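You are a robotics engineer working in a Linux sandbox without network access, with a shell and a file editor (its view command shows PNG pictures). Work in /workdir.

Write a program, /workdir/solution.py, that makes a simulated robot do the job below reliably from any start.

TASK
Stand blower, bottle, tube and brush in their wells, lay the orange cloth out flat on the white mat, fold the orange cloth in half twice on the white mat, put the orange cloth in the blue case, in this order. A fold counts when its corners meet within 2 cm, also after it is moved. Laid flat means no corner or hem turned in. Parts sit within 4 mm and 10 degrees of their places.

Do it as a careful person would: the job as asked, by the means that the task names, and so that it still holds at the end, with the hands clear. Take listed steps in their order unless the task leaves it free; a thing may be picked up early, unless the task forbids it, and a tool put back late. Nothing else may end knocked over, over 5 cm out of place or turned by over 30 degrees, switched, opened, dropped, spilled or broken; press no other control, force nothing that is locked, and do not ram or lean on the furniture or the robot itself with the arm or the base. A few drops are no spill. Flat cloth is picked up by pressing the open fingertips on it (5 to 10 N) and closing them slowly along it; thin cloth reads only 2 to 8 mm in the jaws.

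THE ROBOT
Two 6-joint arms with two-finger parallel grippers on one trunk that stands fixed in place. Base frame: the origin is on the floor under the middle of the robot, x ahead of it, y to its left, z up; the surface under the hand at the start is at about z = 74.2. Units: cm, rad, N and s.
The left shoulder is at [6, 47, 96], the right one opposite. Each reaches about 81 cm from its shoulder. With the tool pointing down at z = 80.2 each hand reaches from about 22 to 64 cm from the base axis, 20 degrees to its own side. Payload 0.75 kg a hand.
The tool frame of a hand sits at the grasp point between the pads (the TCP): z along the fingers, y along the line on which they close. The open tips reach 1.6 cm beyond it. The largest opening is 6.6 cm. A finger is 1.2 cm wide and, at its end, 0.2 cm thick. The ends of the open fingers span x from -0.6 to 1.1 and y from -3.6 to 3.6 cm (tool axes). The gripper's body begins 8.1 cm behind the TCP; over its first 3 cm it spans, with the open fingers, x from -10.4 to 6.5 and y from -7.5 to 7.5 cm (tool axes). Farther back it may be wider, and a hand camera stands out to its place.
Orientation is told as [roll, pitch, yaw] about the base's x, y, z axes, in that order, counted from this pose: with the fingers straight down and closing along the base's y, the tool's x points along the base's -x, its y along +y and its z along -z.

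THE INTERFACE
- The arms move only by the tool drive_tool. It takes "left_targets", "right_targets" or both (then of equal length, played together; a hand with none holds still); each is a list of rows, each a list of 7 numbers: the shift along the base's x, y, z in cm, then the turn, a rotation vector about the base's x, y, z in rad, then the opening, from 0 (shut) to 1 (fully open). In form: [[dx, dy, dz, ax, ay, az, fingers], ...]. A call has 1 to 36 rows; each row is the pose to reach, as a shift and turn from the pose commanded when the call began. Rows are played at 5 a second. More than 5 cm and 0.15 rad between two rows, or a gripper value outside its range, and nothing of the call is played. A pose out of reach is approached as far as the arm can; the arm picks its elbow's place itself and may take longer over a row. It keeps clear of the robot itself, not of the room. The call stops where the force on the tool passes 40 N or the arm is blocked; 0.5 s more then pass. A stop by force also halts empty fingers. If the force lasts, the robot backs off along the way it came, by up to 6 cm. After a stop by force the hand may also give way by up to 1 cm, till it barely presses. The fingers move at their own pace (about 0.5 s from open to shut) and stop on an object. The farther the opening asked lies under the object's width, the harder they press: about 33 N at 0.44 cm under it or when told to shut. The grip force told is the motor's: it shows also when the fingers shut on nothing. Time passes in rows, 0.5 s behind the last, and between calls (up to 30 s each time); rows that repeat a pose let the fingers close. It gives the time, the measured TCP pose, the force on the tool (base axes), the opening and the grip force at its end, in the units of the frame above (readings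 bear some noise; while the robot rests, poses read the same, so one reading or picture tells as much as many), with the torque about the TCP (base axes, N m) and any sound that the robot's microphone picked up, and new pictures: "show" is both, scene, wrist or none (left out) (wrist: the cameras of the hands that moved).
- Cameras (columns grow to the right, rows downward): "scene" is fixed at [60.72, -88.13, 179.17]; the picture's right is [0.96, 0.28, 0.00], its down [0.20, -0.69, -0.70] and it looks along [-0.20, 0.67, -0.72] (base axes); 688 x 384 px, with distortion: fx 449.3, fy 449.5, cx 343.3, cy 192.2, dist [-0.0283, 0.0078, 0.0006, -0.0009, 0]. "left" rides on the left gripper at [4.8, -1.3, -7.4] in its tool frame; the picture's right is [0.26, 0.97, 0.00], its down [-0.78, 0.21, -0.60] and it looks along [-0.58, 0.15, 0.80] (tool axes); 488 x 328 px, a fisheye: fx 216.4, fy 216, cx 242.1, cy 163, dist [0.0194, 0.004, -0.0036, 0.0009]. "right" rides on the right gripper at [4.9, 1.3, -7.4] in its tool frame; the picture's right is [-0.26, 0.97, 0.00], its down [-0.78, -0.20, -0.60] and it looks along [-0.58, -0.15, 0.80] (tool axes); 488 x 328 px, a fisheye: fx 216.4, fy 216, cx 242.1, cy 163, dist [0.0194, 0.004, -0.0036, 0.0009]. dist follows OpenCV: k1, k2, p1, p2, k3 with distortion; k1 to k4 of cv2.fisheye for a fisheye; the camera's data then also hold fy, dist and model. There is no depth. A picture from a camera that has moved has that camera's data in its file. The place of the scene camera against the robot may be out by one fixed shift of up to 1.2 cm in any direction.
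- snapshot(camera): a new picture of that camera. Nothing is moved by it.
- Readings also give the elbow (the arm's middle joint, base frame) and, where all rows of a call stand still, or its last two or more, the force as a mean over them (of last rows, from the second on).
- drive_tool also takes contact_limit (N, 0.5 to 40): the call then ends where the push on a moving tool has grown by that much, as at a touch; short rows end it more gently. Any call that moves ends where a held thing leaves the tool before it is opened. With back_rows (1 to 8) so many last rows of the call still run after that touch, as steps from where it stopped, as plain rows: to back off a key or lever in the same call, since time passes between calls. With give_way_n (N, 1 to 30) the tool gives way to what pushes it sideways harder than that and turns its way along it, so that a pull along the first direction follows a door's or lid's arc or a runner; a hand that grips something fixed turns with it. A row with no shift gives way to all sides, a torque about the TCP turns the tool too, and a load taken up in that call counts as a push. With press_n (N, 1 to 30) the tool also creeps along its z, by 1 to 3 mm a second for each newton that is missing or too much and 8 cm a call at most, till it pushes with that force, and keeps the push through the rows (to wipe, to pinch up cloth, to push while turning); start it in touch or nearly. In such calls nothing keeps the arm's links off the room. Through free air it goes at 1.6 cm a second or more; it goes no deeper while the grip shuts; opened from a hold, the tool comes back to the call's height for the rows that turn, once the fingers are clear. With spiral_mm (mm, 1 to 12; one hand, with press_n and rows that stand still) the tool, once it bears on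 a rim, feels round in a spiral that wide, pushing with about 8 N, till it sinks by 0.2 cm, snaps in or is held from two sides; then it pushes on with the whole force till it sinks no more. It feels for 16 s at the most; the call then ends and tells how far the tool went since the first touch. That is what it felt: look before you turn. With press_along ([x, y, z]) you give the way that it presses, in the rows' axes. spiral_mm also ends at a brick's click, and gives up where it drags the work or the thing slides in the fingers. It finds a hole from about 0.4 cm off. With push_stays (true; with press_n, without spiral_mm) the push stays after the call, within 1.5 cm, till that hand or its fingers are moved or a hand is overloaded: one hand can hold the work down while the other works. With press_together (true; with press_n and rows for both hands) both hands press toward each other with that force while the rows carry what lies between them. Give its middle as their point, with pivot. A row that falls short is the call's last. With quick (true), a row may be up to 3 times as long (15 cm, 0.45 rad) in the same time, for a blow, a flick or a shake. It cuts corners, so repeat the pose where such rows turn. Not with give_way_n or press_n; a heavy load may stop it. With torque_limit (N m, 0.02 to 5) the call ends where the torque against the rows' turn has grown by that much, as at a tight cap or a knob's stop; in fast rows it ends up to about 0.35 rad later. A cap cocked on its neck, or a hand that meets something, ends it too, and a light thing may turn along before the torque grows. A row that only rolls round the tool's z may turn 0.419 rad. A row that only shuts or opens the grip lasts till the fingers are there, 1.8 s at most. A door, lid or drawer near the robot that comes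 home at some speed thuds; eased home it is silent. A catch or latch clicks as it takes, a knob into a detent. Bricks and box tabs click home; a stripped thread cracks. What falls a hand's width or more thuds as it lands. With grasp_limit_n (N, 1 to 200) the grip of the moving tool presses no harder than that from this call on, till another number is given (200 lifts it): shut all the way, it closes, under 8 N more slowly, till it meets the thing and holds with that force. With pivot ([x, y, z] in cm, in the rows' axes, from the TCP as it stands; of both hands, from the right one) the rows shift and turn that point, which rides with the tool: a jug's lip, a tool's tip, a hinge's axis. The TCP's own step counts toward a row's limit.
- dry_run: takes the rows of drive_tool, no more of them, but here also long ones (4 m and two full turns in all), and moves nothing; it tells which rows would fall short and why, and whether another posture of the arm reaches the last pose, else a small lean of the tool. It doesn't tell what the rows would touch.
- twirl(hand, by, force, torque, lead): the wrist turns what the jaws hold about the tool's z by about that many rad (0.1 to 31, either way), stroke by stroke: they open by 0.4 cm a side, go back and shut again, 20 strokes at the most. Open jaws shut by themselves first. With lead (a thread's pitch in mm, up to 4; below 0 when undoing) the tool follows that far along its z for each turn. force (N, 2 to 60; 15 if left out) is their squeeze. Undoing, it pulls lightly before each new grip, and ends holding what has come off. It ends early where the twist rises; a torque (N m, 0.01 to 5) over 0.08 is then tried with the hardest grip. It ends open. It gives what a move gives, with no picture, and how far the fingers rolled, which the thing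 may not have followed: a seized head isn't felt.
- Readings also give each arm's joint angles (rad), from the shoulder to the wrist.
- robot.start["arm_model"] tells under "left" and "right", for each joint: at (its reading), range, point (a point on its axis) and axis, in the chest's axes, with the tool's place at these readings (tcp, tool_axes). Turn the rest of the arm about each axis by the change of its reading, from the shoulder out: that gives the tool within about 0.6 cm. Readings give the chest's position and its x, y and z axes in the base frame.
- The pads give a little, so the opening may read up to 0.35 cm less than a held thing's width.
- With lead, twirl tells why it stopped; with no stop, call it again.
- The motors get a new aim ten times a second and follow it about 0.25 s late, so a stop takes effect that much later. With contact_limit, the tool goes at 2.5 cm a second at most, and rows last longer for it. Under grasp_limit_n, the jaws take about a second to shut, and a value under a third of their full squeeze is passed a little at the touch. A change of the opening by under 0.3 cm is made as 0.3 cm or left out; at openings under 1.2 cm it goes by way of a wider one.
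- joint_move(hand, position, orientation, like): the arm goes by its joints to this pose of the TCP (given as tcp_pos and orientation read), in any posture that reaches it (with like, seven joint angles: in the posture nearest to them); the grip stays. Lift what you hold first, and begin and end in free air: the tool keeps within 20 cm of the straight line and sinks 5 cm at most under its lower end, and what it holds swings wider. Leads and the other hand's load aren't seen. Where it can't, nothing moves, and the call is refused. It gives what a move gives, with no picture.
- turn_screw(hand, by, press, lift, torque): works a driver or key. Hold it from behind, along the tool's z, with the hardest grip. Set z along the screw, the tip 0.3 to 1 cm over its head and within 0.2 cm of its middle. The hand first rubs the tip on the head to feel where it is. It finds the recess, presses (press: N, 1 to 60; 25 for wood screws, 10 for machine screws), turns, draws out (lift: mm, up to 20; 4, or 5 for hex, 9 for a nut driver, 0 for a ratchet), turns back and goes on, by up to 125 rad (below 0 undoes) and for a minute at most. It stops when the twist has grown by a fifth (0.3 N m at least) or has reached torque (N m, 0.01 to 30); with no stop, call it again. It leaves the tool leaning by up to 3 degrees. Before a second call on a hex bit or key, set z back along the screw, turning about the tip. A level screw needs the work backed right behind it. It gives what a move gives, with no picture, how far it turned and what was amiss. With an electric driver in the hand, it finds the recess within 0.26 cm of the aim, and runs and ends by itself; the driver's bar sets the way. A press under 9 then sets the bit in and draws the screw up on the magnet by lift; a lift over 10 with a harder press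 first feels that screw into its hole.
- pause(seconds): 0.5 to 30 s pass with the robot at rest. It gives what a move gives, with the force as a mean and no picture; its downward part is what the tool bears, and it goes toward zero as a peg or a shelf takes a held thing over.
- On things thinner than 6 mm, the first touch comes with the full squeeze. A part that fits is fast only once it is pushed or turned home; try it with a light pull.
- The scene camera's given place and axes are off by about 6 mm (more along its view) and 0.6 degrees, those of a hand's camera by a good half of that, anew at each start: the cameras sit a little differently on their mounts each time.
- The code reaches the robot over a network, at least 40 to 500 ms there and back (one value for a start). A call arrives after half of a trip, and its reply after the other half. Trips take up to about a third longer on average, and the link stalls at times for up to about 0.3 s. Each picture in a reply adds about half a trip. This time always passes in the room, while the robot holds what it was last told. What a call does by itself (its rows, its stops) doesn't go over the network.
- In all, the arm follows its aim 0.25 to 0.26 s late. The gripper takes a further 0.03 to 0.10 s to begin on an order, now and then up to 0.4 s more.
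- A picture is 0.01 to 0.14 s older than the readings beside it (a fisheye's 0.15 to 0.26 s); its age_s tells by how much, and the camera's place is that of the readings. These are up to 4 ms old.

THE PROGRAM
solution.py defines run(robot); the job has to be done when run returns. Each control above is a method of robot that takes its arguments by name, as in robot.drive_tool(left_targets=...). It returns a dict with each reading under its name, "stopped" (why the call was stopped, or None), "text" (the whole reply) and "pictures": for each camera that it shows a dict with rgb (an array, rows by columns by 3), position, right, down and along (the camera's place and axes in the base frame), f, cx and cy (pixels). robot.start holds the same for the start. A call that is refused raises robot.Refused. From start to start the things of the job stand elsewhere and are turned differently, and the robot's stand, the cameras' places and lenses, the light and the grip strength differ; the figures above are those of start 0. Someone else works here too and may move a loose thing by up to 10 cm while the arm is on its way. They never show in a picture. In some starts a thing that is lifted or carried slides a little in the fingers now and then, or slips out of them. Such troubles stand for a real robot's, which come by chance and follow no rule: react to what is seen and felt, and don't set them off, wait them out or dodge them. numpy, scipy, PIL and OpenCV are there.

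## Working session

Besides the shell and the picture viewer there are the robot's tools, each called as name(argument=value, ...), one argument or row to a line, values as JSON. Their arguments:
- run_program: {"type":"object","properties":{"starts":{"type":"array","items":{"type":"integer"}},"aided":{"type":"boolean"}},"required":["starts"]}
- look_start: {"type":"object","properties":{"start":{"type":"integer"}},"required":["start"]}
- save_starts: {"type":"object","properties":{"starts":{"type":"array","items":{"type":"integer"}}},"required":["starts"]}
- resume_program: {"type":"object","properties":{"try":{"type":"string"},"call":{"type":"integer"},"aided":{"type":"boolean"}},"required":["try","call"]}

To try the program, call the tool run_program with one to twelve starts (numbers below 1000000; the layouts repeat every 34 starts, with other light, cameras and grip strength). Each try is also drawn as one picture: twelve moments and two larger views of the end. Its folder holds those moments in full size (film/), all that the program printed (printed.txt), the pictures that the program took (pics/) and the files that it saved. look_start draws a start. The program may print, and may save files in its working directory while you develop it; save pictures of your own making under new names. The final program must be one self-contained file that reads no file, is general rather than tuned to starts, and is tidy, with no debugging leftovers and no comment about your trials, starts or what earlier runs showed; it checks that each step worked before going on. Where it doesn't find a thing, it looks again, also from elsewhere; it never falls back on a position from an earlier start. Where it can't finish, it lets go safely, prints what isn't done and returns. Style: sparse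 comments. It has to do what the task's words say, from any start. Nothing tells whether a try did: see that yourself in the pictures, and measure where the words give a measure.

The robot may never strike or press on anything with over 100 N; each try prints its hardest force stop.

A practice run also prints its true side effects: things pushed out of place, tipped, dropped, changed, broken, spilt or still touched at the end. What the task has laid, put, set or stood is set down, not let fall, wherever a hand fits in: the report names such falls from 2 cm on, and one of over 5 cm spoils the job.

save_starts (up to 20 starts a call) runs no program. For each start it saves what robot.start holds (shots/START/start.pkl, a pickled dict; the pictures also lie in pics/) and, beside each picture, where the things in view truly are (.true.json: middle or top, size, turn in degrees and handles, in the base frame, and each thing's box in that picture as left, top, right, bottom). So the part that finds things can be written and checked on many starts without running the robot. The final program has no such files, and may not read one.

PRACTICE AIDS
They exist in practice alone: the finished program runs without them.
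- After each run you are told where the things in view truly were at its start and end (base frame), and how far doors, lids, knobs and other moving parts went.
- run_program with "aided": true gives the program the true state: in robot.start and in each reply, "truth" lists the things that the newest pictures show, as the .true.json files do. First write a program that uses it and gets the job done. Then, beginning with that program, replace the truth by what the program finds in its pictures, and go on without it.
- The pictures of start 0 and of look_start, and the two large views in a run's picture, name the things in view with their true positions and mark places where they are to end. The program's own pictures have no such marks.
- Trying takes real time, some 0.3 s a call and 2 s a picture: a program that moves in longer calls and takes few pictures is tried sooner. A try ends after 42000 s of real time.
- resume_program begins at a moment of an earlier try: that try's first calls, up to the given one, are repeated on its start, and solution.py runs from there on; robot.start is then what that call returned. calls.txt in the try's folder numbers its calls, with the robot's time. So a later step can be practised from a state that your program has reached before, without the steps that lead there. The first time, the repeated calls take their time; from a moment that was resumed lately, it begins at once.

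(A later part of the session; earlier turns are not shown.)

View /workdir/v/a.png

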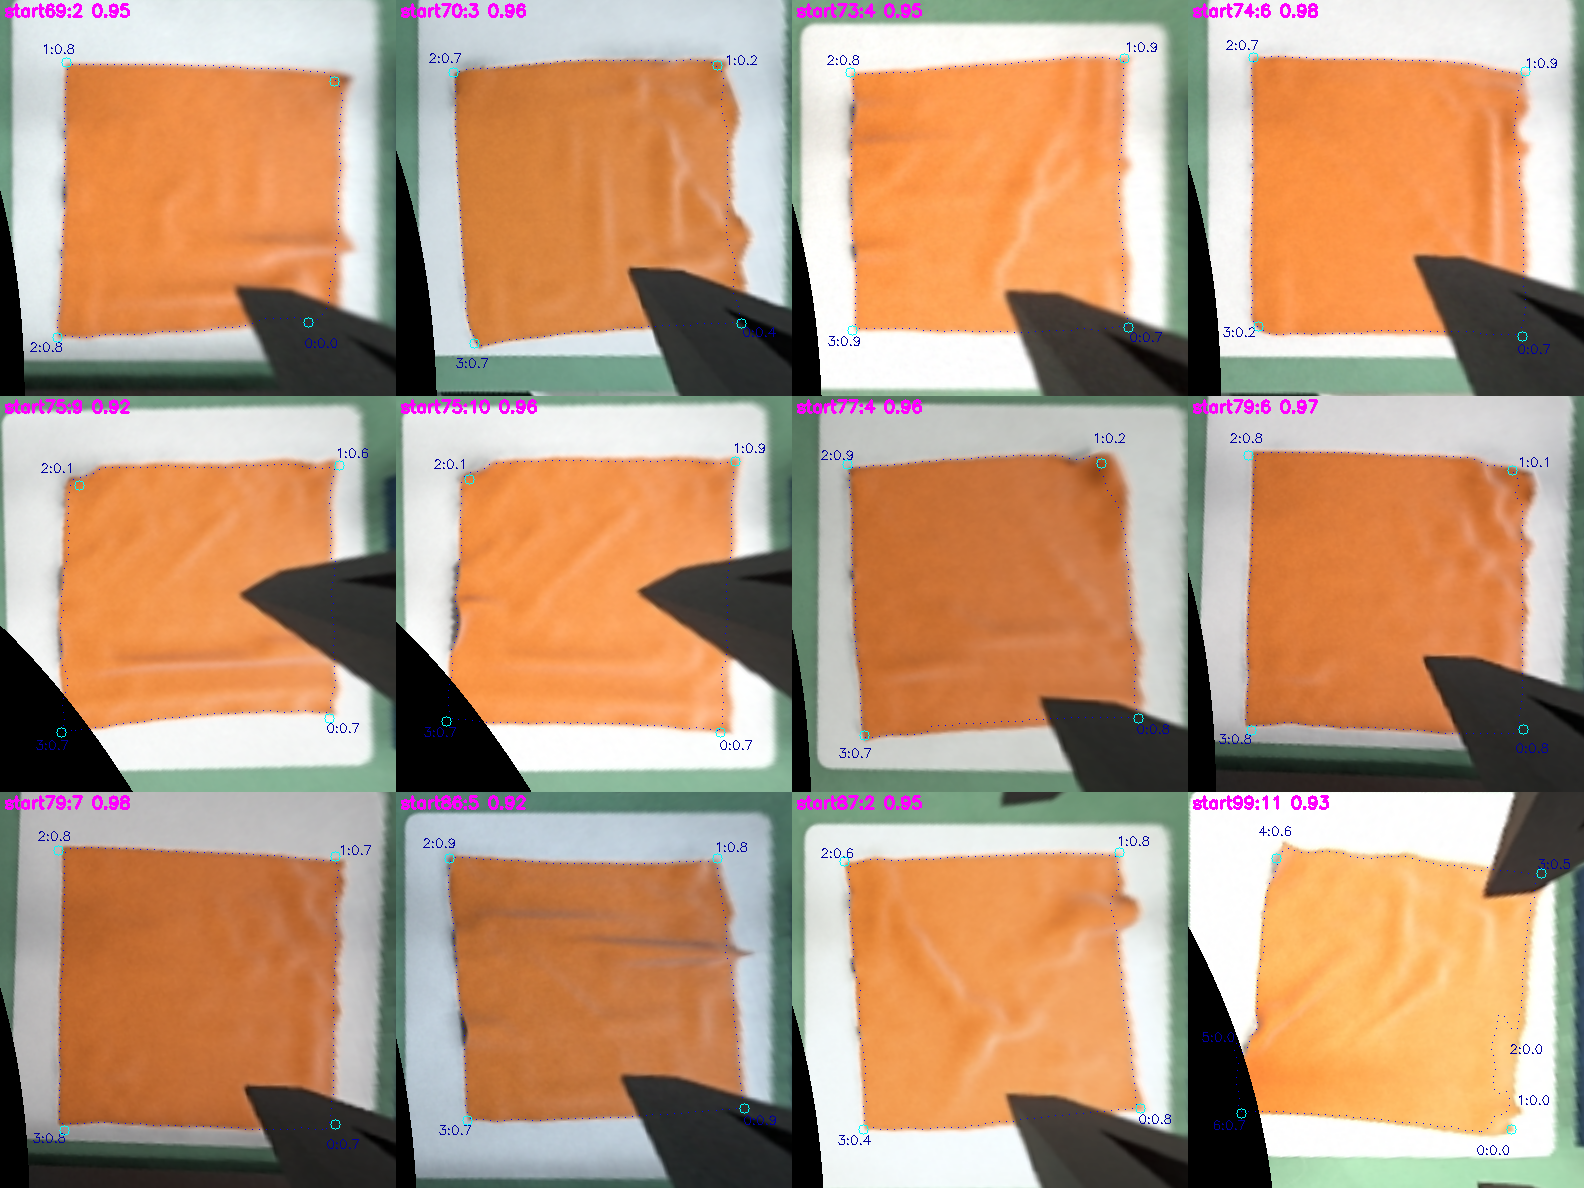

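```bash
cd /workdir && cat > t.py <<'E'
from lib import *
n=load('runs/116_start99/note11'); o=Outline(n['views'],n['centre'])
for v in n['views']:
    print('white',v.white)
    for d in [(0,0),(-10,-11),(-12,-13),(10,10),(-10,10),(10,-10),(0,-17),(17,0),(-22,0)]:
        uv=v.project(o.centre+np.r_[d,0]); c=sample(v.colours(),uv[None])[0]; print(d,sample(v.rgb.astype(np.float32),uv[None])[0],c,round(float(warmth(c)),3))
sheet([v.rgb for v in n['views']],'v/a.png',2)
E
python3 t.py; grep -n "warmth\|WARM" src/*.py
```

```text
white [1.02 1.01 0.97]
(0, 0) [255.   200.14 119.24] [250.59 197.96 122.16] 0.089
(-10, -11) [254.95 195.85 110.81] [250.33 194.33 114.94] 0.097
(-12, -13) [254.44 189.73 114.08] [249.17 187.48 117.2 ] 0.108
(10, 10) [254.88 186.21 100.75] [250.06 183.95 103.23] 0.119
(-10, 10) [253.48 153.64  66.97] [249.67 153.14  69.49] 0.196
(10, -10) [253.83 185.12 109.9 ] [nan nan nan] nan
(0, -17) [254.01 254.33 254.03] [249.74 252.28 261.08] -0.003
(17, 0) [255. 255. 255.] [250.49 252.47 261.89] -0.003
(-22, 0) [250.89 252.19 243.08] [245.32 249.84 249.15] -0.006
white [0.99 1.01 1.  ]
(0, 0) [249.45 167.8   95.17] [250.58 166.53  95.75] 0.158
(-10, -11) [251.84 172.43  99.81] [253.17 171.13  99.83] 0.151
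(-12, -13) [228.14 157.98 105.83] [229.21 158.91 109.54] 0.136
(10, 10) [248.19 166.59 100.6 ] [249.21 166.02 101.96] 0.155
(-10, 10) [232.38 147.43  87.8 ] [234.69 147.05  87.95] 0.179
(10, -10) [248.63 162.88  92.31] [249.82 161.53  92.29] 0.169
(0, -17) [244.13 247.01 246.65] [245.99 245.77 246.96] 0.0
(17, 0) [41.92 37.28 36.  ] [nan nan nan] nan
(-22, 0) [75.16 66.   60.16] [nan nan nan] nan
src/e_outline.py:6:WARM = 0.085
src/e_outline.py:13:def warmth(rgb):
src/e_outline.py:70:        warm = warmth(rgb) > WARM
src/g_fold.py:65:        cloth = grid.xy[ndimage.binary_opening(warmth(grid.draw(view, view.colours(), MAT_Z + 0.15)) > WARM, iterations=2)]
src/g_fold.py:79:        rows, columns = np.nonzero(ndimage.binary_opening(warmth(view.colours()) > WARM))
src/g_fold.py:181:        tell(self, "raised"); wide(self, "raised", arm); log("  beneath", np.mean(warmth(sample(view.colours(), view.project(beneath))) > WARM))  #D
src/g_fold.py:182:        if np.mean(warmth(sample(view.colours(), view.project(beneath))) > WARM) > 0.6:
```

View /workdir/v/a.png

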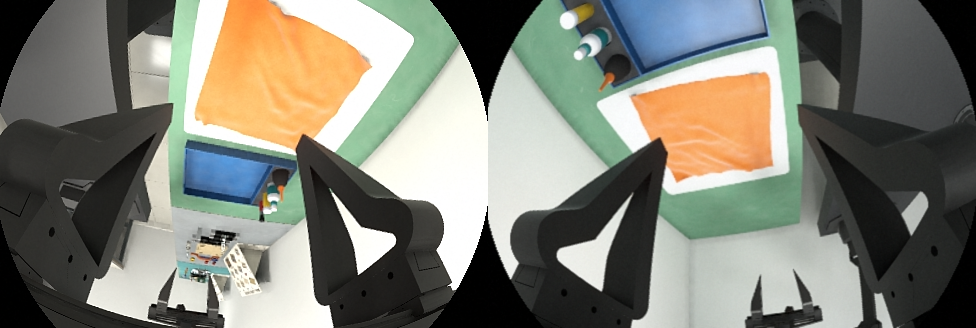

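```bash
cd /workdir && cp -r src src_bak12 && python3 - <<'E'
import re
def sub(f,a,b,n=1):
    s=open(f).read(); assert s.count(a)>=1,(f,a); 
    if n==1: assert s.count(a)==1,(f,a,s.count(a))
    open(f,'w').write(s.replace(a,b))
f='src/e_outline.py'
sub(f,'WARM = 0.085\n','')
sub(f,'''def warmth(rgb):
    return (rgb[..., 0] - rgb[..., 1]) / (rgb.sum(-1) + 20)
''','''def is_orange(rgb):
    red, green, blue = np.moveaxis(rgb, -1, 0)
    clipped = red > 238
    return np.maximum(red - green, clipped * (green - blue)) > 0.085 * (rgb.sum(-1) + 20)
''')
sub(f,'warm = warmth(rgb) > WARM\n        return warm, ~warm &','orange = is_orange(rgb)\n        return orange, ~orange &')
sub(f,'((815, 920, (28.0, 31.5), 1.0),','((805, 920, (27.5, 31.5), 1.1),')
f='src/g_fold.py'
sub(f,'warmth(grid.draw(view, view.colours(), MAT_Z + 0.15)) > WARM','is_orange(grid.draw(view, view.colours(), MAT_Z + 0.15))')
sub(f,'warmth(view.colours()) > WARM','is_orange(view.colours())')
sub(f,'warmth(sample(view.colours(), view.project(beneath))) > WARM','is_orange(sample(view.colours(), view.project(beneath)))',2)
sub(f,'''MAT_Z + (7 if V.get("drag") else 16))''','''MAT_Z + places[0][1])''')
f='src/a_core.py'
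sub(f,'''    def reaches(self, *poses):''','''    def raised(self, pose, height):
        """The pose lifted, and drawn in as far as the reach needs."""
        p, R = pose[0] + max(height, 0) * UP, pose[1]
        return p - max(0, self.reach((p, R)) - EASY_REACH) * heading(bearing(p - self.shoulder)), R

    def reaches(self, *poses):''')
f='src/b_survey.py'
sub(f,'''        routes = {}
        for arm in arms:
            p, R = arm.pose
            routes[arm] = [(at_height(p, max(p[2], 92.0)), R), self.home(arm)]
        self.move(routes, step=3.5)
''','''        self.move({arm: [arm.raised(arm.pose, 92 - arm.pose[0][2]), self.home(arm)] for arm in arms}, step=3.5)
''')
f='src/d_items.py'
sub(f,'''        p, R = arm.pose
        if p[2] < z - 0.5:
            self.go(arm, (at_height(p, z), R))
''','''        if (height := z - arm.pose[0][2]) > 0.5:
            self.go(arm, arm.raised(arm.pose, height))
''')
f='src/f_cloth.py'
sub(f,'[(at_height(arm.pose[0], max(arm.pose[0][2], 86)), arm.pose[1]), pose]','[arm.raised(arm.pose, 86 - arm.pose[0][2]), pose]')
sub(f,'goals = {arm: (grip.pose[0] + 10 * UP, grip.pose[1]) for','goals = {arm: arm.raised(grip.pose, 10) for')
sub(f,'self.move({arm: [(arm.pose[0] + 6 * UP, arm.pose[1])] for arm in arms}, step=1.5)','self.move({arm: [(arm.pose[0] + 1.5 * UP, arm.pose[1]), arm.raised(arm.pose, 6)] for arm in arms}, step=1.5)')
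s=open(f).read()
a=s.index('    def stroke_starts'); b=s.index('    def pair_score')
s=s[:a]+'''    def stroke_starts(self, arm, corner, outward, inward):
        """Where the shut fingers can come down near a corner to draw it outward along a hem."""
        for inset, roll in itertools.product((1.0, 2.2, 3.5, 5.0), (0, np.pi / 2, -np.pi / 2)):
            closing = bearing(corner - arm.shoulder) + np.pi / 2 + roll
            start, end = (Grip(corner + inset * inward - back * outward, closing, 0.0) for back in (3.5, 1.0))
            if self.can_take(arm, start) and self.can_take(arm, end):
                start.pose = max(start.pose, end.pose, key=lambda pose: pose[1][2, 2])
                yield start

    def short_hem(self, outline):
        """The side that most needs drawing straight, or None."""
        dents = outline.dents()[0]
        need = SIDE - outline.sides() + np.maximum(dents, np.roll(dents, -1)) / 2 - self.strokes
        return np.argmax(need + [0, 0.5, 0, 0.5] * (need > 1.1)) if need.max() > 1.1 else None

    def smooth(self, outline):
        """Both hands press on the ends of a hem that lies short, draw it straight and brush its corners down."""
        side, corners = self.short_hem(outline), outline.quad()
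        self.strokes[side] += 1
        ends = dict(zip(self.arms, corners[list(((0, 1), (2, 1), (2, 3), (3, 0))[side])]))
        middle = sum(ends.values()) / 2
        ways, inward = {arm: unit(end - middle) for arm, end in ends.items()}, unit(corners.mean(0) - middle)
        pairs = itertools.product(*[self.stroke_starts(arm, end, ways[arm], inward) for arm, end in ends.items()])
        grips = next((dict(zip(ends, pair)) for pair in pairs if arms_gap({arm: grip.pose for arm, grip in zip(ends, pair)}) > 2), None)
        log("  stroke", side, grips and [((g.point - middle) @ inward, np.arccos(-g.pose[1][2, 2])) for g in grips.values()])  #D
        if not grips:
            self.strokes[side] = 9
            return
        self.hover(grips)
        self.touch_down(grips, 2)
        run = (SIDE - outline.sides()[side]) / 2 + 1.3
        self.bear_down({arm: [(share * run * ways[arm], 0.0) for share in np.r_[np.linspace(0.2, 1, 5), 1, 1]] for arm in grips}, 4)
        tell(self, "drawn")  #D
        self.trace({arm: [(arm.tip + 0.6 * UP, arm.closing)] for arm in grips})
        offs = {arm: Grip(end + (run + 1) * ways[arm] - inward, arm.closing, 0.0) for arm, end in ends.items()}
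        if all(self.can_take(arm, off) for arm, off in offs.items()):
            self.trace({arm: [(at_height(point, MAT_Z + 0.4), arm.closing) for point in (arm.tip, off.point)] for arm, off in offs.items()}, step=1.0)
            tell(self, "brushed")  #D
        self.lift_off(grips)

'''+s[b:]
s=s.replace('''    stale = 0  # how often a nearly flat cloth has been laid again without being turned
''','''    def __init__(self, robot):
        super().__init__(robot)
        self.stale = 0  # how often a nearly flat cloth has been laid again without being turned
        self.strokes = np.zeros(4)
''')
s=s.replace('''    def spread_once(self, outline):
''','''    def spread_once(self, outline):
        self.strokes = np.zeros(4)
''')
open(f,'w').write(s)
f='src/h_job.py'
sub(f,'def next_step(self, outline, folds, last):','def next_step(self, outline, folds):')
sub(f,'outline.area > 760 and','outline.area > 745 and')
sub(f,'if last != self.smooth and outline.sides().min() < SIDE - 0.9:','if self.short_hem(outline) is not None:')
sub(f,'folds, last, stuck = 0, None, False','folds, stuck = 0, False')
sub(f,'self.next_step(outline, folds, last)','self.next_step(outline, folds)')
sub(f,'folds, last = after, step','folds = after')
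E
grep -n "warmth\|WARM" dev.py t*.py | head; sed -n 56,71p dev.py; cat queue.json; grep -n "CALL" runs/116_start87/log.txt | head -3
```

```text
t.py:6:        uv=v.project(o.centre+np.r_[d,0]); c=sample(v.colours(),uv[None])[0]; print(d,sample(v.rgb.astype(np.float32),uv[None])[0],c,round(float(warmth(c)),3))
t16.py:7:    v=S[int(i)]; rgb=v.rgb.astype(np.float32); w=warmth(cv2.GaussianBlur(rgb,(0,0),.7))>WARM
class Exp:
    def __init__(s,robot,name):
        s.c=c=restore(Job if 'Job' in globals() else Folder,robot,name); c.__dict__.setdefault('misses',0); c.wary=True; c.laid=None; s.ims=[]; s.t=time.time()
        for a in c.arms: a.grip=1.0 if a.opening>6.3 else 0.0 if a.opening<1 else a.opening/6.6
    def snap(s,*a,tag=''):
        c=s.c
        for x in a:
            v=c.scene() if x is None else c.look(x); im=v.rgb
            if x is None:
                u=v.project(c.mat.point(0,0,12)).astype(int); x0=int(np.clip(u[0]-122,0,688-244)); y0=int(np.clip(u[1]-82,0,384-164))
                im=cv2.resize(im[y0:y0+164,x0:x0+244],None,fx=2,fy=2,interpolation=cv2.INTER_CUBIC)
            im=im.copy(); cv2.putText(im,f'{len(s.ims)} {tag}',(5,20),0,.6,(255,255,0),2); s.ims.append(im)
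        log(len(s.ims)-1,tag,c.reading['t'],round(time.time()-s.t),ct(c),c.left.opening,c.right.opening)
        sheet(s.ims,'sheet.png',4,.8)
        return v
    def own(s): return np.array(truth(s.c,'cloth')['own_corners'])
[{}]103:CALL [256]
105:   shape 0 [11.37 18.97 14.52 13.72] [1.21 1.98 1.28 1.73] 1.6 CALL [260]
113:   shape 0 [64.08 32.61 28.62 20.74] [22.88  4.25  0.89  2.35] 20.81 CALL [277]
```

```bash
cd /workdir && sed -i 's/w=warmth(cv2.GaussianBlur(rgb,(0,0),.7))>WARM/w=is_orange(cv2.GaussianBlur(rgb,(0,0),.7))/' t16.py && sed -i "s/c.__dict__.setdefault('misses',0);/c.__dict__.setdefault('misses',0); c.stale=0; c.strokes=np.zeros(4);/" dev.py && sed 's/NAME/116_start87/; 1i ROUNDS=11' cloth.py > e59.py && ./build.sh e59.py
```

```text
(no output)
```

resume_program(
  try="116_start87",
  call=297,
  aided=true,
)

```text
start 87: the program ran to its end; ended at 717 s after 136 calls; force stops 0; side effects: none; picture: runs/117_start87/film.png
truly, at the start (base frame, cm): black air blower middle [51.4, 39.2, 79.4], turned -174.0 degrees; white spray bottle middle [42.5, 44.8, 79.1], turned 87.0 degrees; yellow swab tube middle [43.1, 33.6, 78.2], turned -69.0 degrees; red keyboard brush middle [61.8, 29.5, 78.6], turned -78.0 degrees; orange cloth middle [31.5, 41.8, 76.1], its own corners [[27.1, 40.1, 74.1], [35.9, 37.2, 74.1], [32.4, 35.3, 82.7], [29.9, 56.0, 74.3]], 22% lying open; white mat top [43.5, 6.0, 74.2], turned -90.0 degrees; blue case top [37.0, -27.5, 74.4], turned -90.0 degrees; blue case middle [40.2, -27.5, 75.5], turned -90.0 degrees
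truly, at the end (base frame, cm): black air blower middle [51.6, -19.6, 79.8], turned 100.0 degrees; white spray bottle middle [51.5, -25.9, 79.5], turned 16.0 degrees; yellow swab tube middle [51.6, -31.3, 78.6], turned -112.0 degrees; red keyboard brush middle [51.6, -36.2, 79.0], turned -122.0 degrees; orange cloth middle [39.7, 4.1, 74.8], its own corners [[37.0, -6.0, 74.3], [32.7, -1.7, 74.3], [31.9, -2.7, 75.1], [31.9, -1.9, 74.5]], 29% lying open; white mat top [43.5, 6.0, 74.2], turned -90.0 degrees; blue case top [37.0, -27.6, 74.4], turned -90.0 degrees; blue case middle [40.2, -27.6, 75.5], turned -90.0 degrees
FAILED ValueError('operands could not be broadcast together with shapes (3,) (4,) ')
```

```bash
cd /workdir; cut -c1-230 runs/117_start87/log.txt
```

```text
SEEN 0 490.2 area 802 True (0.95, 76.4) 0:0.71*2 1:0.63*3 2:0.67*0 3:0.81*1
   shape 0 [27.55 27.63 29.24 28.88] [0.26 0.25 0.58 0.79] 0.35 CALL [8]
   true mid [45.77  5.3 ] 0:(13.4 15.6 0.1) 1:(-15.1 13.6 0.1) 2:(-12.9 -15.7 0.6) 3:(14.4 -13.5 0.1) pairs [28.57 29.49 27.39 29.22 40.96 40.13] [] top 76.4
STEP smooth
  stroke 1 [((0.36467881107219213), (0.14371859296482428)), ((1.6353211889275383), (0.5879396984924622))]
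  down [ 0.32 -0.22 -0.52 74.56  5.3 ] [ 0.08  0.03  2.04 74.8   3.5 ]
  drawn    0:(15.5 15.4 0.1) 1:(-13.1 13.2 0.1) 2:(-10.9 -16.2 0.6) 3:(16.1 -14.6 0.8) max 41.2 [0.0, 0.0] R (15.0 -10.3 0.6) L (14.5 12.2 0.2) top 76.3 [51.6, -19.5]
SEEN 1 507.7 area 816 True (0.96, 76.2) 0:0.74*2 1:0.78*3 2:0.63*0 3:0.84*1
   shape 0 [27.71 28.14 29.41 29.01] [0.18 0.12 0.81 0.64] 0.34 CALL [20]
   true mid [45.84  4.85] 0:(14.1 15.3 0.1) 1:(-15.1 14.0 0.1) 2:(-13.2 -15.3 0.6) 3:(14.3 -14.0 0.4) pairs [29.23 29.37 27.53 29.3  41.01 40.6 ] [] top 76.2
STEP smooth
  stroke 0 [((0.5247919838466728), (0.29396984924623104)), ((1.4752080161530472), (0.4572864321608039))]
  down [ 0.21 -0.33  1.03 74.51  6.5 ] [ 0.08 -0.1   0.83 74.69  6.8 ]
  drawn    0:(16.1 14.4 0.1) 1:(-13.1 13.1 0.1) 2:(-11.7 -16.3 0.9) 3:(18.1 -13.8 0.5) max 41.4 [0.0, 0.0] R (14.6 -12.3 0.5) L (-8.3 -14.9 0.3) top 75.1 [51.6, -19.5]
SEEN 2 526.0 area 836 True (0.99, 75.0) 0:0.81*2 1:0.88*3 2:0.65*0 3:0.85*1
   shape 0 [29.06 28.79 28.93 28.82] [ 0.25 -0.08  0.66  0.44] 0.32 CALL [32]
   true mid [46.29  5.  ] 0:(13.6 15.1 0.1) 1:(-15.6 13.9 0.1) 2:(-13.7 -15.7 0.8) 3:(15.6 -13.4 0.5) pairs [29.23 29.57 29.39 28.57 41.16 41.39] [] top 75.0
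STEP smooth
  stroke 3 [((1.0010144051146632), (0.0)), ((0.9989855948850641), (0.0))]
  down [-0.04  0.16 -0.09 74.42  4.8 ] [-0.02  0.26  0.29 74.36  4.4 ]
  drawn    0:(16.1 14.4 0.1) 1:(-12.9 13.4 0.2) 2:(-11.0 -16.8 0.6) 3:(18.1 -14.1 0.5) max 41.4 [0.0, 0.0] R (-10.8 -13.0 0.1) L (-12.2 10.4 0.2) top 74.9 [51.6, -19.5]
  brushed  0:(15.9 14.4 0.1) 1:(-13.5 12.6 0.1) 2:(-10.9 -17.1 0.6) 3:(18.1 -14.1 0.5) max 41.4 [0.0, 0.0] R (-12.4 -18.6 0.6) L (-14.5 16.0 0.5) top 74.9 [51.6, -19.5]
SEEN 3 546.0 area 838 True (0.98, 74.9) 0:0.87*2 1:0.77*3 2:0.73*0 3:0.83*1
   shape 0 [29.11 28.59 29.06 29.  ] [ 0.25 -0.14  0.57  0.36] 0.25 CALL [46]
   true mid [46.22  4.7 ] 0:(13.5 15.4 0.1) 1:(-15.9 13.7 0.1) 2:(-13.3 -16.1 0.6) 3:(15.7 -13.1 0.5) pairs [29.46 29.82 29.15 28.59 41.36 41.37] [] top 74.9
STEP first_fold
  down [ 0.13 -0.03  0.66 74.39 10.4 ] [ 0.19  0.03 -0.28 74.35  6.7 ]
  closing None [(0.24, 14.6), (0.26, 15.5)]
  pinched mid [46.14  4.87] 0:(11.5 16.0 0.1) 1:(-14.4 13.5 0.1) 2:(-11.5 -16.1 0.5) 3:(14.5 -13.3 0.3) pairs [26.02 29.74 26.15 29.45 39.49 39.41] [(0.24, 14.5), (0.26, 15.6)] top 75.8
SEEN 4 581.2 area 419 True (0.5, 76.7) 0:0.91*3 1:0.91 2:0.79 3:0.54*1
   shape 1 [14.66 28.58 14.51 29.56] [0.64 0.15 0.15 1.04] 1.01 CALL [61]
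   true mid [32.42  8.82] 0:(-0.1 15.0 0.1) 1:(-0.7 14.6 0.1) 2:(0.4 -15.1 0.9) 3:(0.4 -14.6 0.1) pairs [ 0.72 29.73  0.94 29.6  30.11 29.22] [] top 76.7
STEP second_fold
  down [ 0.16 -0.43 -1.7  74.82  7.4 ]
  down [ 0.06  0.1  -1.57 74.83  7.4 ]
  closing None [(0.65, 12.4)]
  pinched mid [33.12  7.92] 0:(-1.1 15.0 0.1) 1:(-1.6 14.5 0.1) 2:(1.4 -15.1 0.9) 3:(1.3 -14.5 0.1) pairs [ 0.71 29.76  1.   29.6  30.21 29.14] [(0.65, 13.0)] top 76.0
  pinched  0:(-11.8 17.2 0.1) 1:(-12.3 16.7 0.1) 2:(-9.3 -12.9 0.9) 3:(-9.4 -12.3 0.1) max 30.2 [0.65, 6.6] R (-13.0 -43.3 26.4) L (1.7 -9.1 0.6) top 76.0 [51.6, -19.5]
  corner [-10.11 -12.73]
  in       0:(-11.7 17.2 0.1) 1:(-12.3 16.8 0.1) 2:(-9.6 -12.8 0.8) 3:(-9.5 -12.3 0.2) max 30.1 [0.46, 6.6] R (-4.6 -7.5 2.7) L (0.1 -8.2 4.8) top 80.3 [51.6, -19.5]
  shut     0:(-11.4 16.1 0.1) 1:(-12.0 15.4 0.1) 2:(-6.6 -13.0 3.7) 3:(-7.2 -12.4 2.9) max 29.7 [0.48, 0.14] R (-8.8 -10.2 1.9) L (1.7 -9.8 3.2) top 78.5 [51.6, -19.5]
  held [-0.16 -0.2 ] [-1.5  -0.84 -2.38 -2.06 -0.7  -3.39]
  corner [ -8.09 -13.89]
  in       0:(-11.4 16.1 0.1) 1:(-12.0 15.4 0.1) 2:(-7.8 -14.1 0.3) 3:(-8.0 -13.4 0.1) max 30.4 [0.48, 6.54] R (-3.4 -8.7 2.6) L (0.6 -8.9 6.6) top 82.0 [51.6, -19.6]
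  shut     0:(-11.6 15.8 0.1) 1:(-12.2 15.0 0.1) 2:(-7.6 -13.5 3.6) 3:(-8.1 -13.0 2.7) max 29.8 [0.48, 0.24] R (-6.1 -11.8 1.6) L (1.8 -9.4 3.1) top 78.5 [51.6, -19.6]
  held [1.64 0.95] [ 2.04  0.05 -1.59  1.58  0.33 -2.6 ]
  corner [ -7.77 -13.94]
NEAR items 1.87 second_fold take_edge go move
  in       0:(-11.6 15.8 0.1) 1:(-12.2 15.0 0.1) 2:(-7.7 -14.3 0.9) 3:(-8.0 -13.7 0.3) max 30.4 [0.48, 6.6] R (-2.9 -8.9 2.6) L (1.0 -8.8 5.1) top 80.5 [51.6, -19.6]
  shut     0:(-11.7 15.6 0.1) 1:(-12.3 14.8 0.1) 2:(-7.6 -13.4 3.8) 3:(-7.9 -13.2 2.9) max 29.5 [0.48, 0.24] R (-5.4 -11.7 1.6) L (1.9 -9.3 3.2) top 78.5 [51.6, -19.6]
  held [1.9 1.4] [ 2.62  0.04 -1.82  2.32  0.53 -2.6 ]
  hang     0:(-11.1 -16.4 3.1) 1:(-12.0 -17.1 4.2) 2:(-11.1 -17.5 33.8) 3:(-11.4 -17.9 32.7) max 30.7 [0.48, 0.24] R (-8.7 -16.9 31.2) L (-1.1 -17.1 30.1) top 108.0 [51.6, -19.6]
  laid     0:(-7.5 -8.3 0.1) 1:(-10.3 -7.8 0.2) 2:(-11.2 4.4 15.9) 3:(-11.5 4.1 14.8) max 20.6 [0.48, 0.24] R (-8.8 4.9 13.4) L (-1.3 5.0 14.1) top 90.1 [51.6, -19.6]
  corner [-10.28  -7.91]
  corner [-10.2   -7.93]
  corner [-10.24  -7.91]
  down     0:(-5.9 -11.5 0.4) 1:(-10.4 -7.9 0.2) 2:(-10.6 -7.9 3.5) 3:(-10.9 -7.7 2.5) max 6.7 [0.48, 0.24] R (-8.2 -6.5 1.3) L (-0.4 -6.4 1.5) top 77.7 [51.6, -19.6]
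  free     0:(-5.9 -11.8 0.5) 1:(-10.4 -7.9 0.1) 2:(-11.1 -9.0 0.7) 3:(-11.2 -8.2 0.3) max 6.4 [0.48, 1.97] R (-8.3 -8.9 8.4) L (-0.3 -6.5 1.3) top 77.2 [51.6, -19.6]
  FOLDED   0:(-6.5 -12.0 0.1) 1:(-10.8 -7.7 0.1) 2:(-11.6 -8.7 0.9) 3:(-11.6 -7.9 0.3) max 6.5 [3.67, 1.97] R (-8.3 -8.9 8.4) L (1.3 -6.6 5.8) top 76.9 [51.6, -19.6]
FAILED 716.6 able_functions.py", line 415, in __call__
    return np.atleast_1d(self.fun(x))
                         ~~~~~~~~^^^
    return self.f(x, *self.args, **self.kwargs)
           ~~~~~~^^^^^^^^^^^^^^^^^^^^^^^^^^^^^^
  File "solution.py", line 952, in misses
    moved = Case(*start.place + x * [1, 1, 0.05, 1])
                  ~~~~~~~~~~~~^~~~~~~~~~~~~~~~~~~~~
ValueError: operands could not be broadcast together with shapes (3,) (4,) 
```

View /workdir/runs/117_start87/sheet.png

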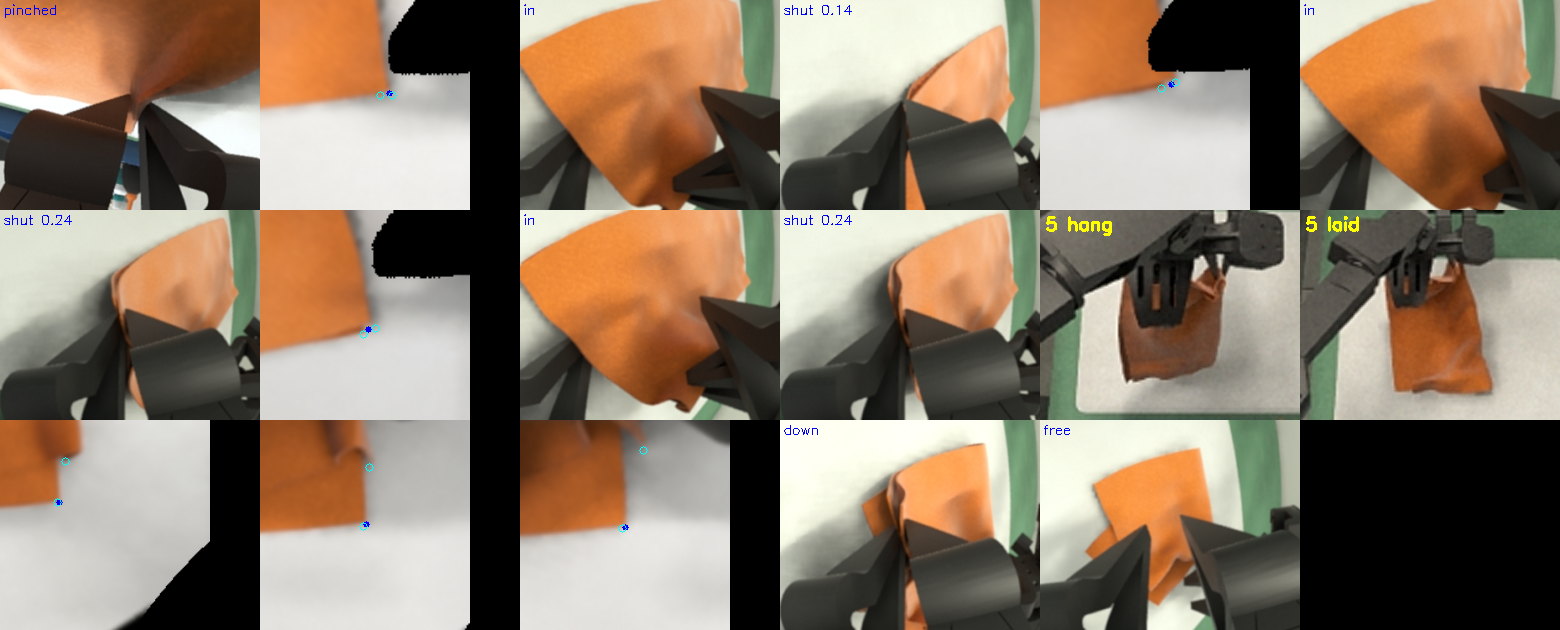

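```bash
cd /workdir && grep -l "stroke(" e*.py; grep -n -i "crease\|dab\|iron" e*.py | cut -c1-200 | head; for r in runs/09[5-9]_* runs/10[0-9]_* ; do grep -H -E "  half|  laid|FOLDED|  hang" $r/log.txt | cut -c1-200; done | head -40
```

```text
e26.py
e46.py:25:    if V.get('iron',1):
e46.py:29:        c.bear_down({A:[(x*v,0.) for x in np.arange(.7,V.get('run',9.5),.7)]},V.get('F',2)); relu(c,'ironed',u); log(A.force,B.force); wide(c,'ironed',B); c.lift_off([A])
runs/095_start3/log.txt:  hang mid [24.47  4.48] 0:(0.5 -14.7 3.8) 1:(0.4 14.4 3.3) 2:(-1.2 14.7 3.4) 3:(0.2 -14.3 4.5) pairs [29.1   1.63 29.05  0.86 29.45 28.73] [(0.25, 17.0), (0.23, 16.6)] top 92.
runs/096_start3/log.txt:  hang mid [24.22  4.98] 0:(0.5 -14.7 3.2) 1:(0.6 14.4 3.9) 2:(-1.2 14.7 4.1) 3:(0.2 -14.3 3.9) pairs [29.11  1.84 29.03  0.86 29.46 28.7 ] [(0.25, 17.2), (0.23, 16.9)] top 92.
runs/097_start3/log.txt:  hang mid [26.19  8.71] 0:(0.8 -14.8 3.4) 1:(0.2 14.3 3.7) 2:(-1.5 14.7 3.8) 3:(0.5 -14.2 4.0) pairs [29.11  1.73 28.97  0.84 29.49 28.6 ] [(0.25, 16.1), (0.25, 14.6)] top 92.
runs/098_start3/log.txt:  hang mid [26.22  9.36] 0:(0.5 -14.8 2.7) 1:(0.4 14.4 4.1) 2:(-1.1 14.8 4.1) 3:(0.3 -14.4 3.4) pairs [29.23  1.55 29.24  0.83 29.68 28.81] [(0.25, 17.0), (0.23, 17.1)] top 93.
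runs/099_start3/log.txt:  half     0:(-10.5 -12.4 0.1) 1:(-11.7 17.4 0.1) 2:(-11.4 18.3 0.4) 3:(-10.9 -11.1 0.2) max 30.7 [6.6, 6.6] R (-2.6 -12.4 24.1) L (-2.6 18.6 24.3) top 75.7
runs/099_start3/log.txt:  hang     0:(-11.0 -18.9 32.0) 1:(-8.2 -16.8 3.0) 2:(-8.3 -15.2 2.3) 3:(-11.1 -18.1 31.4) max 30.1 [0.2, 0.25] R (-8.3 -17.2 30.7) L (1.9 -17.2 30.9) top 106.7
runs/099_start3/log.txt:  laid     0:(-11.1 3.3 14.7) 1:(-8.6 -12.6 0.8) 2:(-9.1 -12.3 0.3) 3:(-11.2 4.2 14.2) max 21.7 [0.2, 0.25] R (-8.3 5.1 13.9) L (1.4 5.0 13.6) top 89.6
runs/099_start3/log.txt:  FOLDED   0:(-9.1 -11.8 0.5) 1:(-9.4 -12.4 0.3) 2:(-9.7 -12.1 0.2) 3:(-9.1 -10.5 0.8) max 2.0 [3.75, 1.98] R (-5.7 -11.9 8.4) L (5.7 -9.5 5.6) top 76.7
runs/100_start3/log.txt:  half     0:(-10.7 -12.2 0.1) 1:(-11.4 17.5 0.1) 2:(-11.9 17.9 0.5) 3:(-10.9 -11.5 0.1) max 30.1 [6.6, 6.6] R (-2.7 -12.4 24.3) L (-2.5 18.7 24.1) top 75.8 [51.3, -19.9]
runs/100_start3/log.txt:  hang     0:(-10.8 -18.5 32.3) 1:(-8.5 -17.5 3.0) 2:(-9.4 -15.6 2.9) 3:(-10.9 -18.3 31.9) max 29.6 [0.25, 0.25] R (-8.5 -17.3 30.7) L (2.1 -17.3 30.8) top 106.7 [51.3, -19.9]
runs/100_start3/log.txt:  laid     0:(-10.6 3.7 15.0) 1:(-8.1 -12.2 0.8) 2:(-9.2 -11.2 0.1) 3:(-10.8 3.8 14.7) max 21.5 [0.25, 0.25] R (-8.2 5.0 13.7) L (2.1 5.1 13.8) top 89.6 [51.3, -19.9]
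runs/100_start3/log.txt:  FOLDED   0:(-8.6 -11.5 0.4) 1:(-8.7 -12.1 0.1) 2:(-9.6 -11.1 0.1) 3:(-8.7 -10.8 0.6) max 1.4 [3.7, 2.0] R (-5.8 -11.3 8.4) L (6.0 -8.8 5.5) top 76.3 [51.3, -20.0]
runs/101_start3/log.txt:  half     0:(-10.6 -12.0 0.1) 1:(-11.3 17.7 0.1) 2:(-11.9 18.0 0.4) 3:(-10.8 -11.5 0.1) max 30.0 [6.6, 6.6] R (-2.7 -12.3 24.3) L (-2.3 18.9 24.5) top 75.7 [51.3, -19.9]
```

```bash
cd /workdir && cat > ed.py <<'E'
def sub(f,a,b,n=1):
    f='/workdir/'+f; s=open(f).read(); assert s.count(a)==n,(f,a,s.count(a)); open(f,'w').write(s.replace(a,b))
def cut(f,a,b,new):
    f='/workdir/'+f; s=open(f).read(); i=s.index(a); j=s.index(b,i) if b else len(s); open(f,'w').write(s[:i]+new+s[j:])
E
python3 - <<'E'
from ed import *
sub('dev.py',"    if len(c.packed)==4: c.heap=c.heap[:0]\n","    if len(c.packed)==4: c.heap=c.heap[:0]\n    if c.case and len(c.case.place)==3: c.case=Case(*c.case.place)\n")
sub('src/g_fold.py','''    def hem_line(self):''','''    def crease(self, outline):
        """Both hands stroke the first fold flat, from its middle to its ends."""
        near_right, far_right, far_left, _ = outline.quad()
        middle, across = (far_right + far_left) / 2 + V.get("inset", 0.8) * unit(near_right - far_right), unit(far_left - far_right)
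        grips = {arm: Grip(middle + 3 * arm.side * across, bearing(across) - arm.side * np.pi / 2, 0.0, lean=-0.6 * arm.side * across)
                 for arm in self.arms}
        if not all(self.can_take(arm, grip) for arm, grip in grips.items()):
            raise OutOfReach("the fold is out of reach")
        log("  gap", arms_gap({arm: grip.pose for arm, grip in grips.items()}))  #D
        self.hover(grips)
        self.touch_down(grips, 6)
        tell(self, "on fold"); snap(self, "on fold")  #D
        self.bear_down({arm: [(run * arm.side * across, 0.0) for run in np.linspace(0.8, 11, 14)] for arm in grips}, 6)
        tell(self, "creased"); snap(self, "creased")  #D
        self.lift_off(grips)

    def hem_line(self):''')
sub('src/g_fold.py','''        span = (edge.pinched - right.tip) @ edge.along + 0.3
''','''        span = (edge.pinched - outline.quad()[0]) @ edge.along - held[0] - 1
        log("  span", span, (edge.pinched - right.tip) @ edge.along + 0.3)  #D
''')
sub('src/g_fold.py','''tell(self, "hang"); snap(self, "hang")''','''tell(self, "hang"); snap(self, "hang"); log("  pull", left.force, right.force)''')
E
grep -n "def __init__" -A6 src/c_things.py | sed -n 10,24p
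cat > e60.py <<'E'
def run(robot):
    e=Exp(robot,'/workdir/runs/116_start87/packed'); V.update(popq()); log('SEEN 0 VARIANT',V)
    def body(c):
        c.cloth_at=c.mat.point(2,0); o=c.see_cloth()
        while c.short_hem(o) is not None: c.smooth(o); o=c.see_cloth()
        tell(c,'flat'); c.first_fold(o); o=seen(c,32); tell(c,'half')
        if V.get('crease',1): c.crease(o); o=seen(c,32); tell(c,'half')
        c.second_fold(o); seen(c,27)
    record(e.c,robot,body)
E
echo '[{}]' > queue.json; ./build.sh e60.py
```

```text
150-        self.place, self.yaw = np.array([x, y, yaw, rise]), yaw
151-        self.centre, self.R = np.array([x, y, rise]), rot(UP * yaw)
152-
153-    def point(self, x, y, z):
154-        return self.centre + self.R @ np.array([x, y, z], float)
155-
```

resume_program(
  try="116_start87",
  call=297,
  aided=true,
)

```text
start 87: the program ran to its end; ended at 679 s after 123 calls; force stops 0; side effects: none; picture: runs/118_start87/film.png
truly, at the start (base frame, cm): black air blower middle [51.4, 39.2, 79.4], turned -174.0 degrees; white spray bottle middle [42.5, 44.8, 79.1], turned 87.0 degrees; yellow swab tube middle [43.1, 33.6, 78.2], turned -69.0 degrees; red keyboard brush middle [61.8, 29.5, 78.6], turned -78.0 degrees; orange cloth middle [31.5, 41.8, 76.1], its own corners [[27.1, 40.1, 74.1], [35.9, 37.2, 74.1], [32.4, 35.3, 82.7], [29.9, 56.0, 74.3]], 22% lying open; white mat top [43.5, 6.0, 74.2], turned -90.0 degrees; blue case top [37.0, -27.5, 74.4], turned -90.0 degrees; blue case middle [40.2, -27.5, 75.5], turned -90.0 degrees
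truly, at the end (base frame, cm): black air blower middle [51.6, -19.6, 79.8], turned 100.0 degrees; white spray bottle middle [51.5, -25.9, 79.5], turned 17.0 degrees; yellow swab tube middle [51.6, -31.4, 78.6], turned -112.0 degrees; red keyboard brush middle [51.7, -36.2, 79.0], turned -122.0 degrees; orange cloth middle [40.6, -1.5, 74.7], its own corners [[33.5, -8.2, 74.3], [32.6, -5.9, 74.4], [35.3, -9.9, 74.9], [33.6, -8.9, 74.4]], 27% lying open; white mat top [43.5, 6.0, 74.2], turned -90.0 degrees; blue case top [37.0, -27.7, 74.4], turned -90.0 degrees; blue case middle [40.2, -27.6, 75.5], turned -90.0 degrees
```

```bash
cd /workdir; sed -n '/  flat/,$p' runs/118_start87/log.txt | cut -c1-210
```

```text
  flat     0:(16.1 14.0 0.1) 1:(-13.3 12.7 0.1) 2:(-10.9 -16.9 0.6) 3:(18.0 -14.3 0.2) max 41.3 [6.6, 6.56] R (3.6 -19.8 29.0) L (3.5 18.6 29.1) top 75.0 [51.6, -19.5]
  down [ 0.06 -0.3   0.24 74.33 11.2 ] [ 0.11 -0.08 -0.26 74.38  8.7 ]
  closing None [(0.22, 17.6), (0.26, 14.0)]
  pinched mid [46.09  4.75] 0:(11.8 15.5 0.1) 1:(-14.1 14.0 0.1) 2:(-11.8 -15.7 0.5) 3:(14.0 -13.8 0.2) pairs [25.94 29.79 25.87 29.38 39.12 39.53] [(0.22, 17.7), (0.26, 14.3)] top 75.8
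SEEN 4 563.1 area 420 True (0.5, 76.6) 0:0.77*3 1:0.88 2:0.73 3:0.85*0
   sides [14.52 28.65 14.65 29.18] [0.49 0.1  0.02 0.83] 0.77 pairs [ 0.62 29.6   0.92 29.1  29.11 29.61] own [[32.2, 23.9, 74.3], [31.9, 24.4, 74.5], [31.9, -5.2, 75.0], [32.5, -5.2, 74.3]] open 0.5 top 76.6
  half     0:(-11.3 17.9 0.1) 1:(-11.6 18.4 0.3) 2:(-11.6 -11.2 0.8) 3:(-11.0 -11.2 0.1) max 29.6 [6.6, 6.6] R (-2.9 -12.5 24.5) L (-2.8 18.8 24.9) top 76.6 [51.6, -19.5]
  gap 2.08
  down [ 0.4  -0.1   0.73 74.81  9.2 ] [ 0.27  0.34 -2.04 74.93  7.2 ]
  on fold  0:(-11.2 17.9 0.1) 1:(-11.4 18.4 0.3) 2:(-11.3 -11.2 1.0) 3:(-11.0 -11.2 0.1) max 29.6 [0.0, 0.0] R (1.9 1.1 0.7) L (2.0 6.7 0.6) top 75.4 [51.6, -19.5]
  creased  0:(-11.3 17.9 0.1) 1:(-11.2 18.2 0.2) 2:(-11.1 -11.2 1.1) 3:(-11.2 -11.3 0.2) max 29.5 [0.0, 0.0] R (1.4 -8.5 0.7) L (2.2 16.3 0.6) top 75.6 [51.6, -19.5]
SEEN 5 578.4 area 423 True (0.49, 75.3) 0:0.89*3 1:0.85 2:0.82 3:0.77*0
   sides [14.2  29.75 14.49 29.13] [0.15 0.23 0.18 0.52] 0.15 pairs [ 0.37 29.61  0.91 29.3  29.32 29.6 ] own [[32.1, 23.5, 74.3], [32.3, 23.8, 74.4], [32.3, -5.8, 75.3], [32.2, -5.8, 74.4]] open 0.49 top 75.3
  half     0:(-11.4 17.5 0.1) 1:(-11.2 17.8 0.2) 2:(-11.2 -11.8 1.1) 3:(-11.3 -11.8 0.2) max 29.6 [6.6, 6.6] R (-3.5 -12.2 24.1) L (-3.6 19.8 24.4) top 75.3 [51.6, -19.5]
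  down [ 0.26 -0.1  -1.79 74.79  5.9 ]
  closing None [(0.41, 5.9)]
  pinched mid [33.62  7.12] 0:(-0.5 14.7 0.1) 1:(-0.3 14.7 0.3) 2:(0.8 -15.0 1.1) 3:(0.0 -14.5 0.2) pairs [ 0.28 29.73  1.3  29.2  29.75 29.2 ] [(0.41, 6.0)] top 76.3
  pinched  0:(-10.7 16.1 0.1) 1:(-10.5 16.1 0.3) 2:(-9.4 -13.6 1.1) 3:(-10.2 -13.1 0.2) max 29.7 [0.41, 6.6] R (-13.0 -43.7 26.7) L (1.5 -10.4 0.6) top 76.3 [51.6, -19.5]
  corner [-11.02 -12.93]
  in       0:(-10.5 16.2 0.1) 1:(-10.4 16.2 0.3) 2:(-10.6 -13.2 1.1) 3:(-11.4 -12.6 0.1) max 29.4 [0.2, 6.6] R (-4.8 -8.0 2.8) L (-0.1 -9.5 4.9) top 80.6 [51.6, -19.5]
  shut     0:(-10.5 15.7 0.1) 1:(-10.4 15.5 0.3) 2:(-8.4 -12.6 4.5) 3:(-10.3 -12.2 3.9) max 28.7 [0.22, 0.19] R (-10.1 -10.4 2.1) L (1.7 -10.9 3.2) top 78.9 [51.6, -19.6]
  held [0.64 0.36] [ 0.25  0.14 -2.55 -1.66  0.29 -3.25]
  corner [-10.91 -13.67]
  in       0:(-10.4 15.6 0.1) 1:(-10.4 15.4 0.3) 2:(-9.1 -14.2 1.1) 3:(-10.7 -13.7 0.3) max 29.8 [0.2, 6.6] R (-3.6 -9.0 2.6) L (0.5 -9.9 6.8) top 82.5 [51.6, -19.6]
  shut     0:(-10.5 15.3 0.1) 1:(-10.8 14.5 0.2) 2:(-8.1 -13.8 3.7) 3:(-10.4 -13.4 2.9) max 29.4 [0.2, 0.26] R (-9.0 -11.8 1.5) L (1.5 -11.1 3.2) top 78.9 [51.6, -19.6]
  held [1.34 1.6 ] [ 1.41 -0.12 -2.13 -0.89  0.21 -2.96]
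  span 10.58 10.78
  hang     0:(-12.4 -17.8 3.7) 1:(-13.0 -18.1 5.0) 2:(-7.9 -18.0 33.8) 3:(-10.2 -18.0 33.0) max 30.4 [0.22, 0.24] R (-8.8 -16.9 31.0) L (2.0 -16.9 30.2) top 108.0 [51.6, -19.6]
  pull [-5.7  6.6 -1.9] [-0.7  0.1 -2.4]
  laid     0:(-10.1 -13.7 0.1) 1:(-11.1 -11.3 0.1) 2:(-7.8 3.8 16.1) 3:(-10.1 3.9 15.3) max 23.8 [0.22, 0.24] R (-8.7 4.8 13.3) L (1.5 5.0 14.2) top 90.3 [51.6, -19.6]
  corner [ -9.97 -13.75]
  corner [ -9.98 -13.68]
  corner [-10.06 -13.78]
  down     0:(-10.0 -14.0 0.2) 1:(-11.0 -11.6 0.1) 2:(-7.4 -14.3 3.6) 3:(-9.6 -13.9 2.8) max 5.7 [0.22, 0.24] R (-8.2 -12.3 1.4) L (2.2 -12.4 1.2) top 77.8 [51.6, -19.6]
  free     0:(-10.0 -14.0 0.1) 1:(-11.0 -11.7 0.2) 2:(-8.2 -15.7 0.7) 3:(-9.9 -14.7 0.3) max 4.9 [0.22, 1.99] R (-8.3 -14.9 8.3) L (2.3 -12.4 0.9) top 76.7 [51.6, -19.6]
  FOLDED   0:(-10.0 -14.2 0.1) 1:(-10.9 -11.9 0.2) 2:(-8.2 -15.9 0.7) 3:(-9.9 -14.9 0.2) max 4.9 [3.67, 1.99] R (-8.3 -14.9 8.3) L (3.4 -12.3 5.4) top 77.2 [51.6, -19.6]
SEEN 6 678.5 area 213 True (0.27, 77.2) 0:0.00*0 1:0.00*2 2:0.04 3:0.78 4:0.43
   sides [14.3  13.86 15.06 16.13] [1.4  0.82 0.6  0.84] 0.95 pairs [2.47 4.85 2.03 0.71 2.55 3.16] own [[33.5, -8.2, 74.3], [32.6, -5.9, 74.4], [35.3, -9.9, 74.9], [33.6, -8.9, 74.4]] open 0.27 top 77.2
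```

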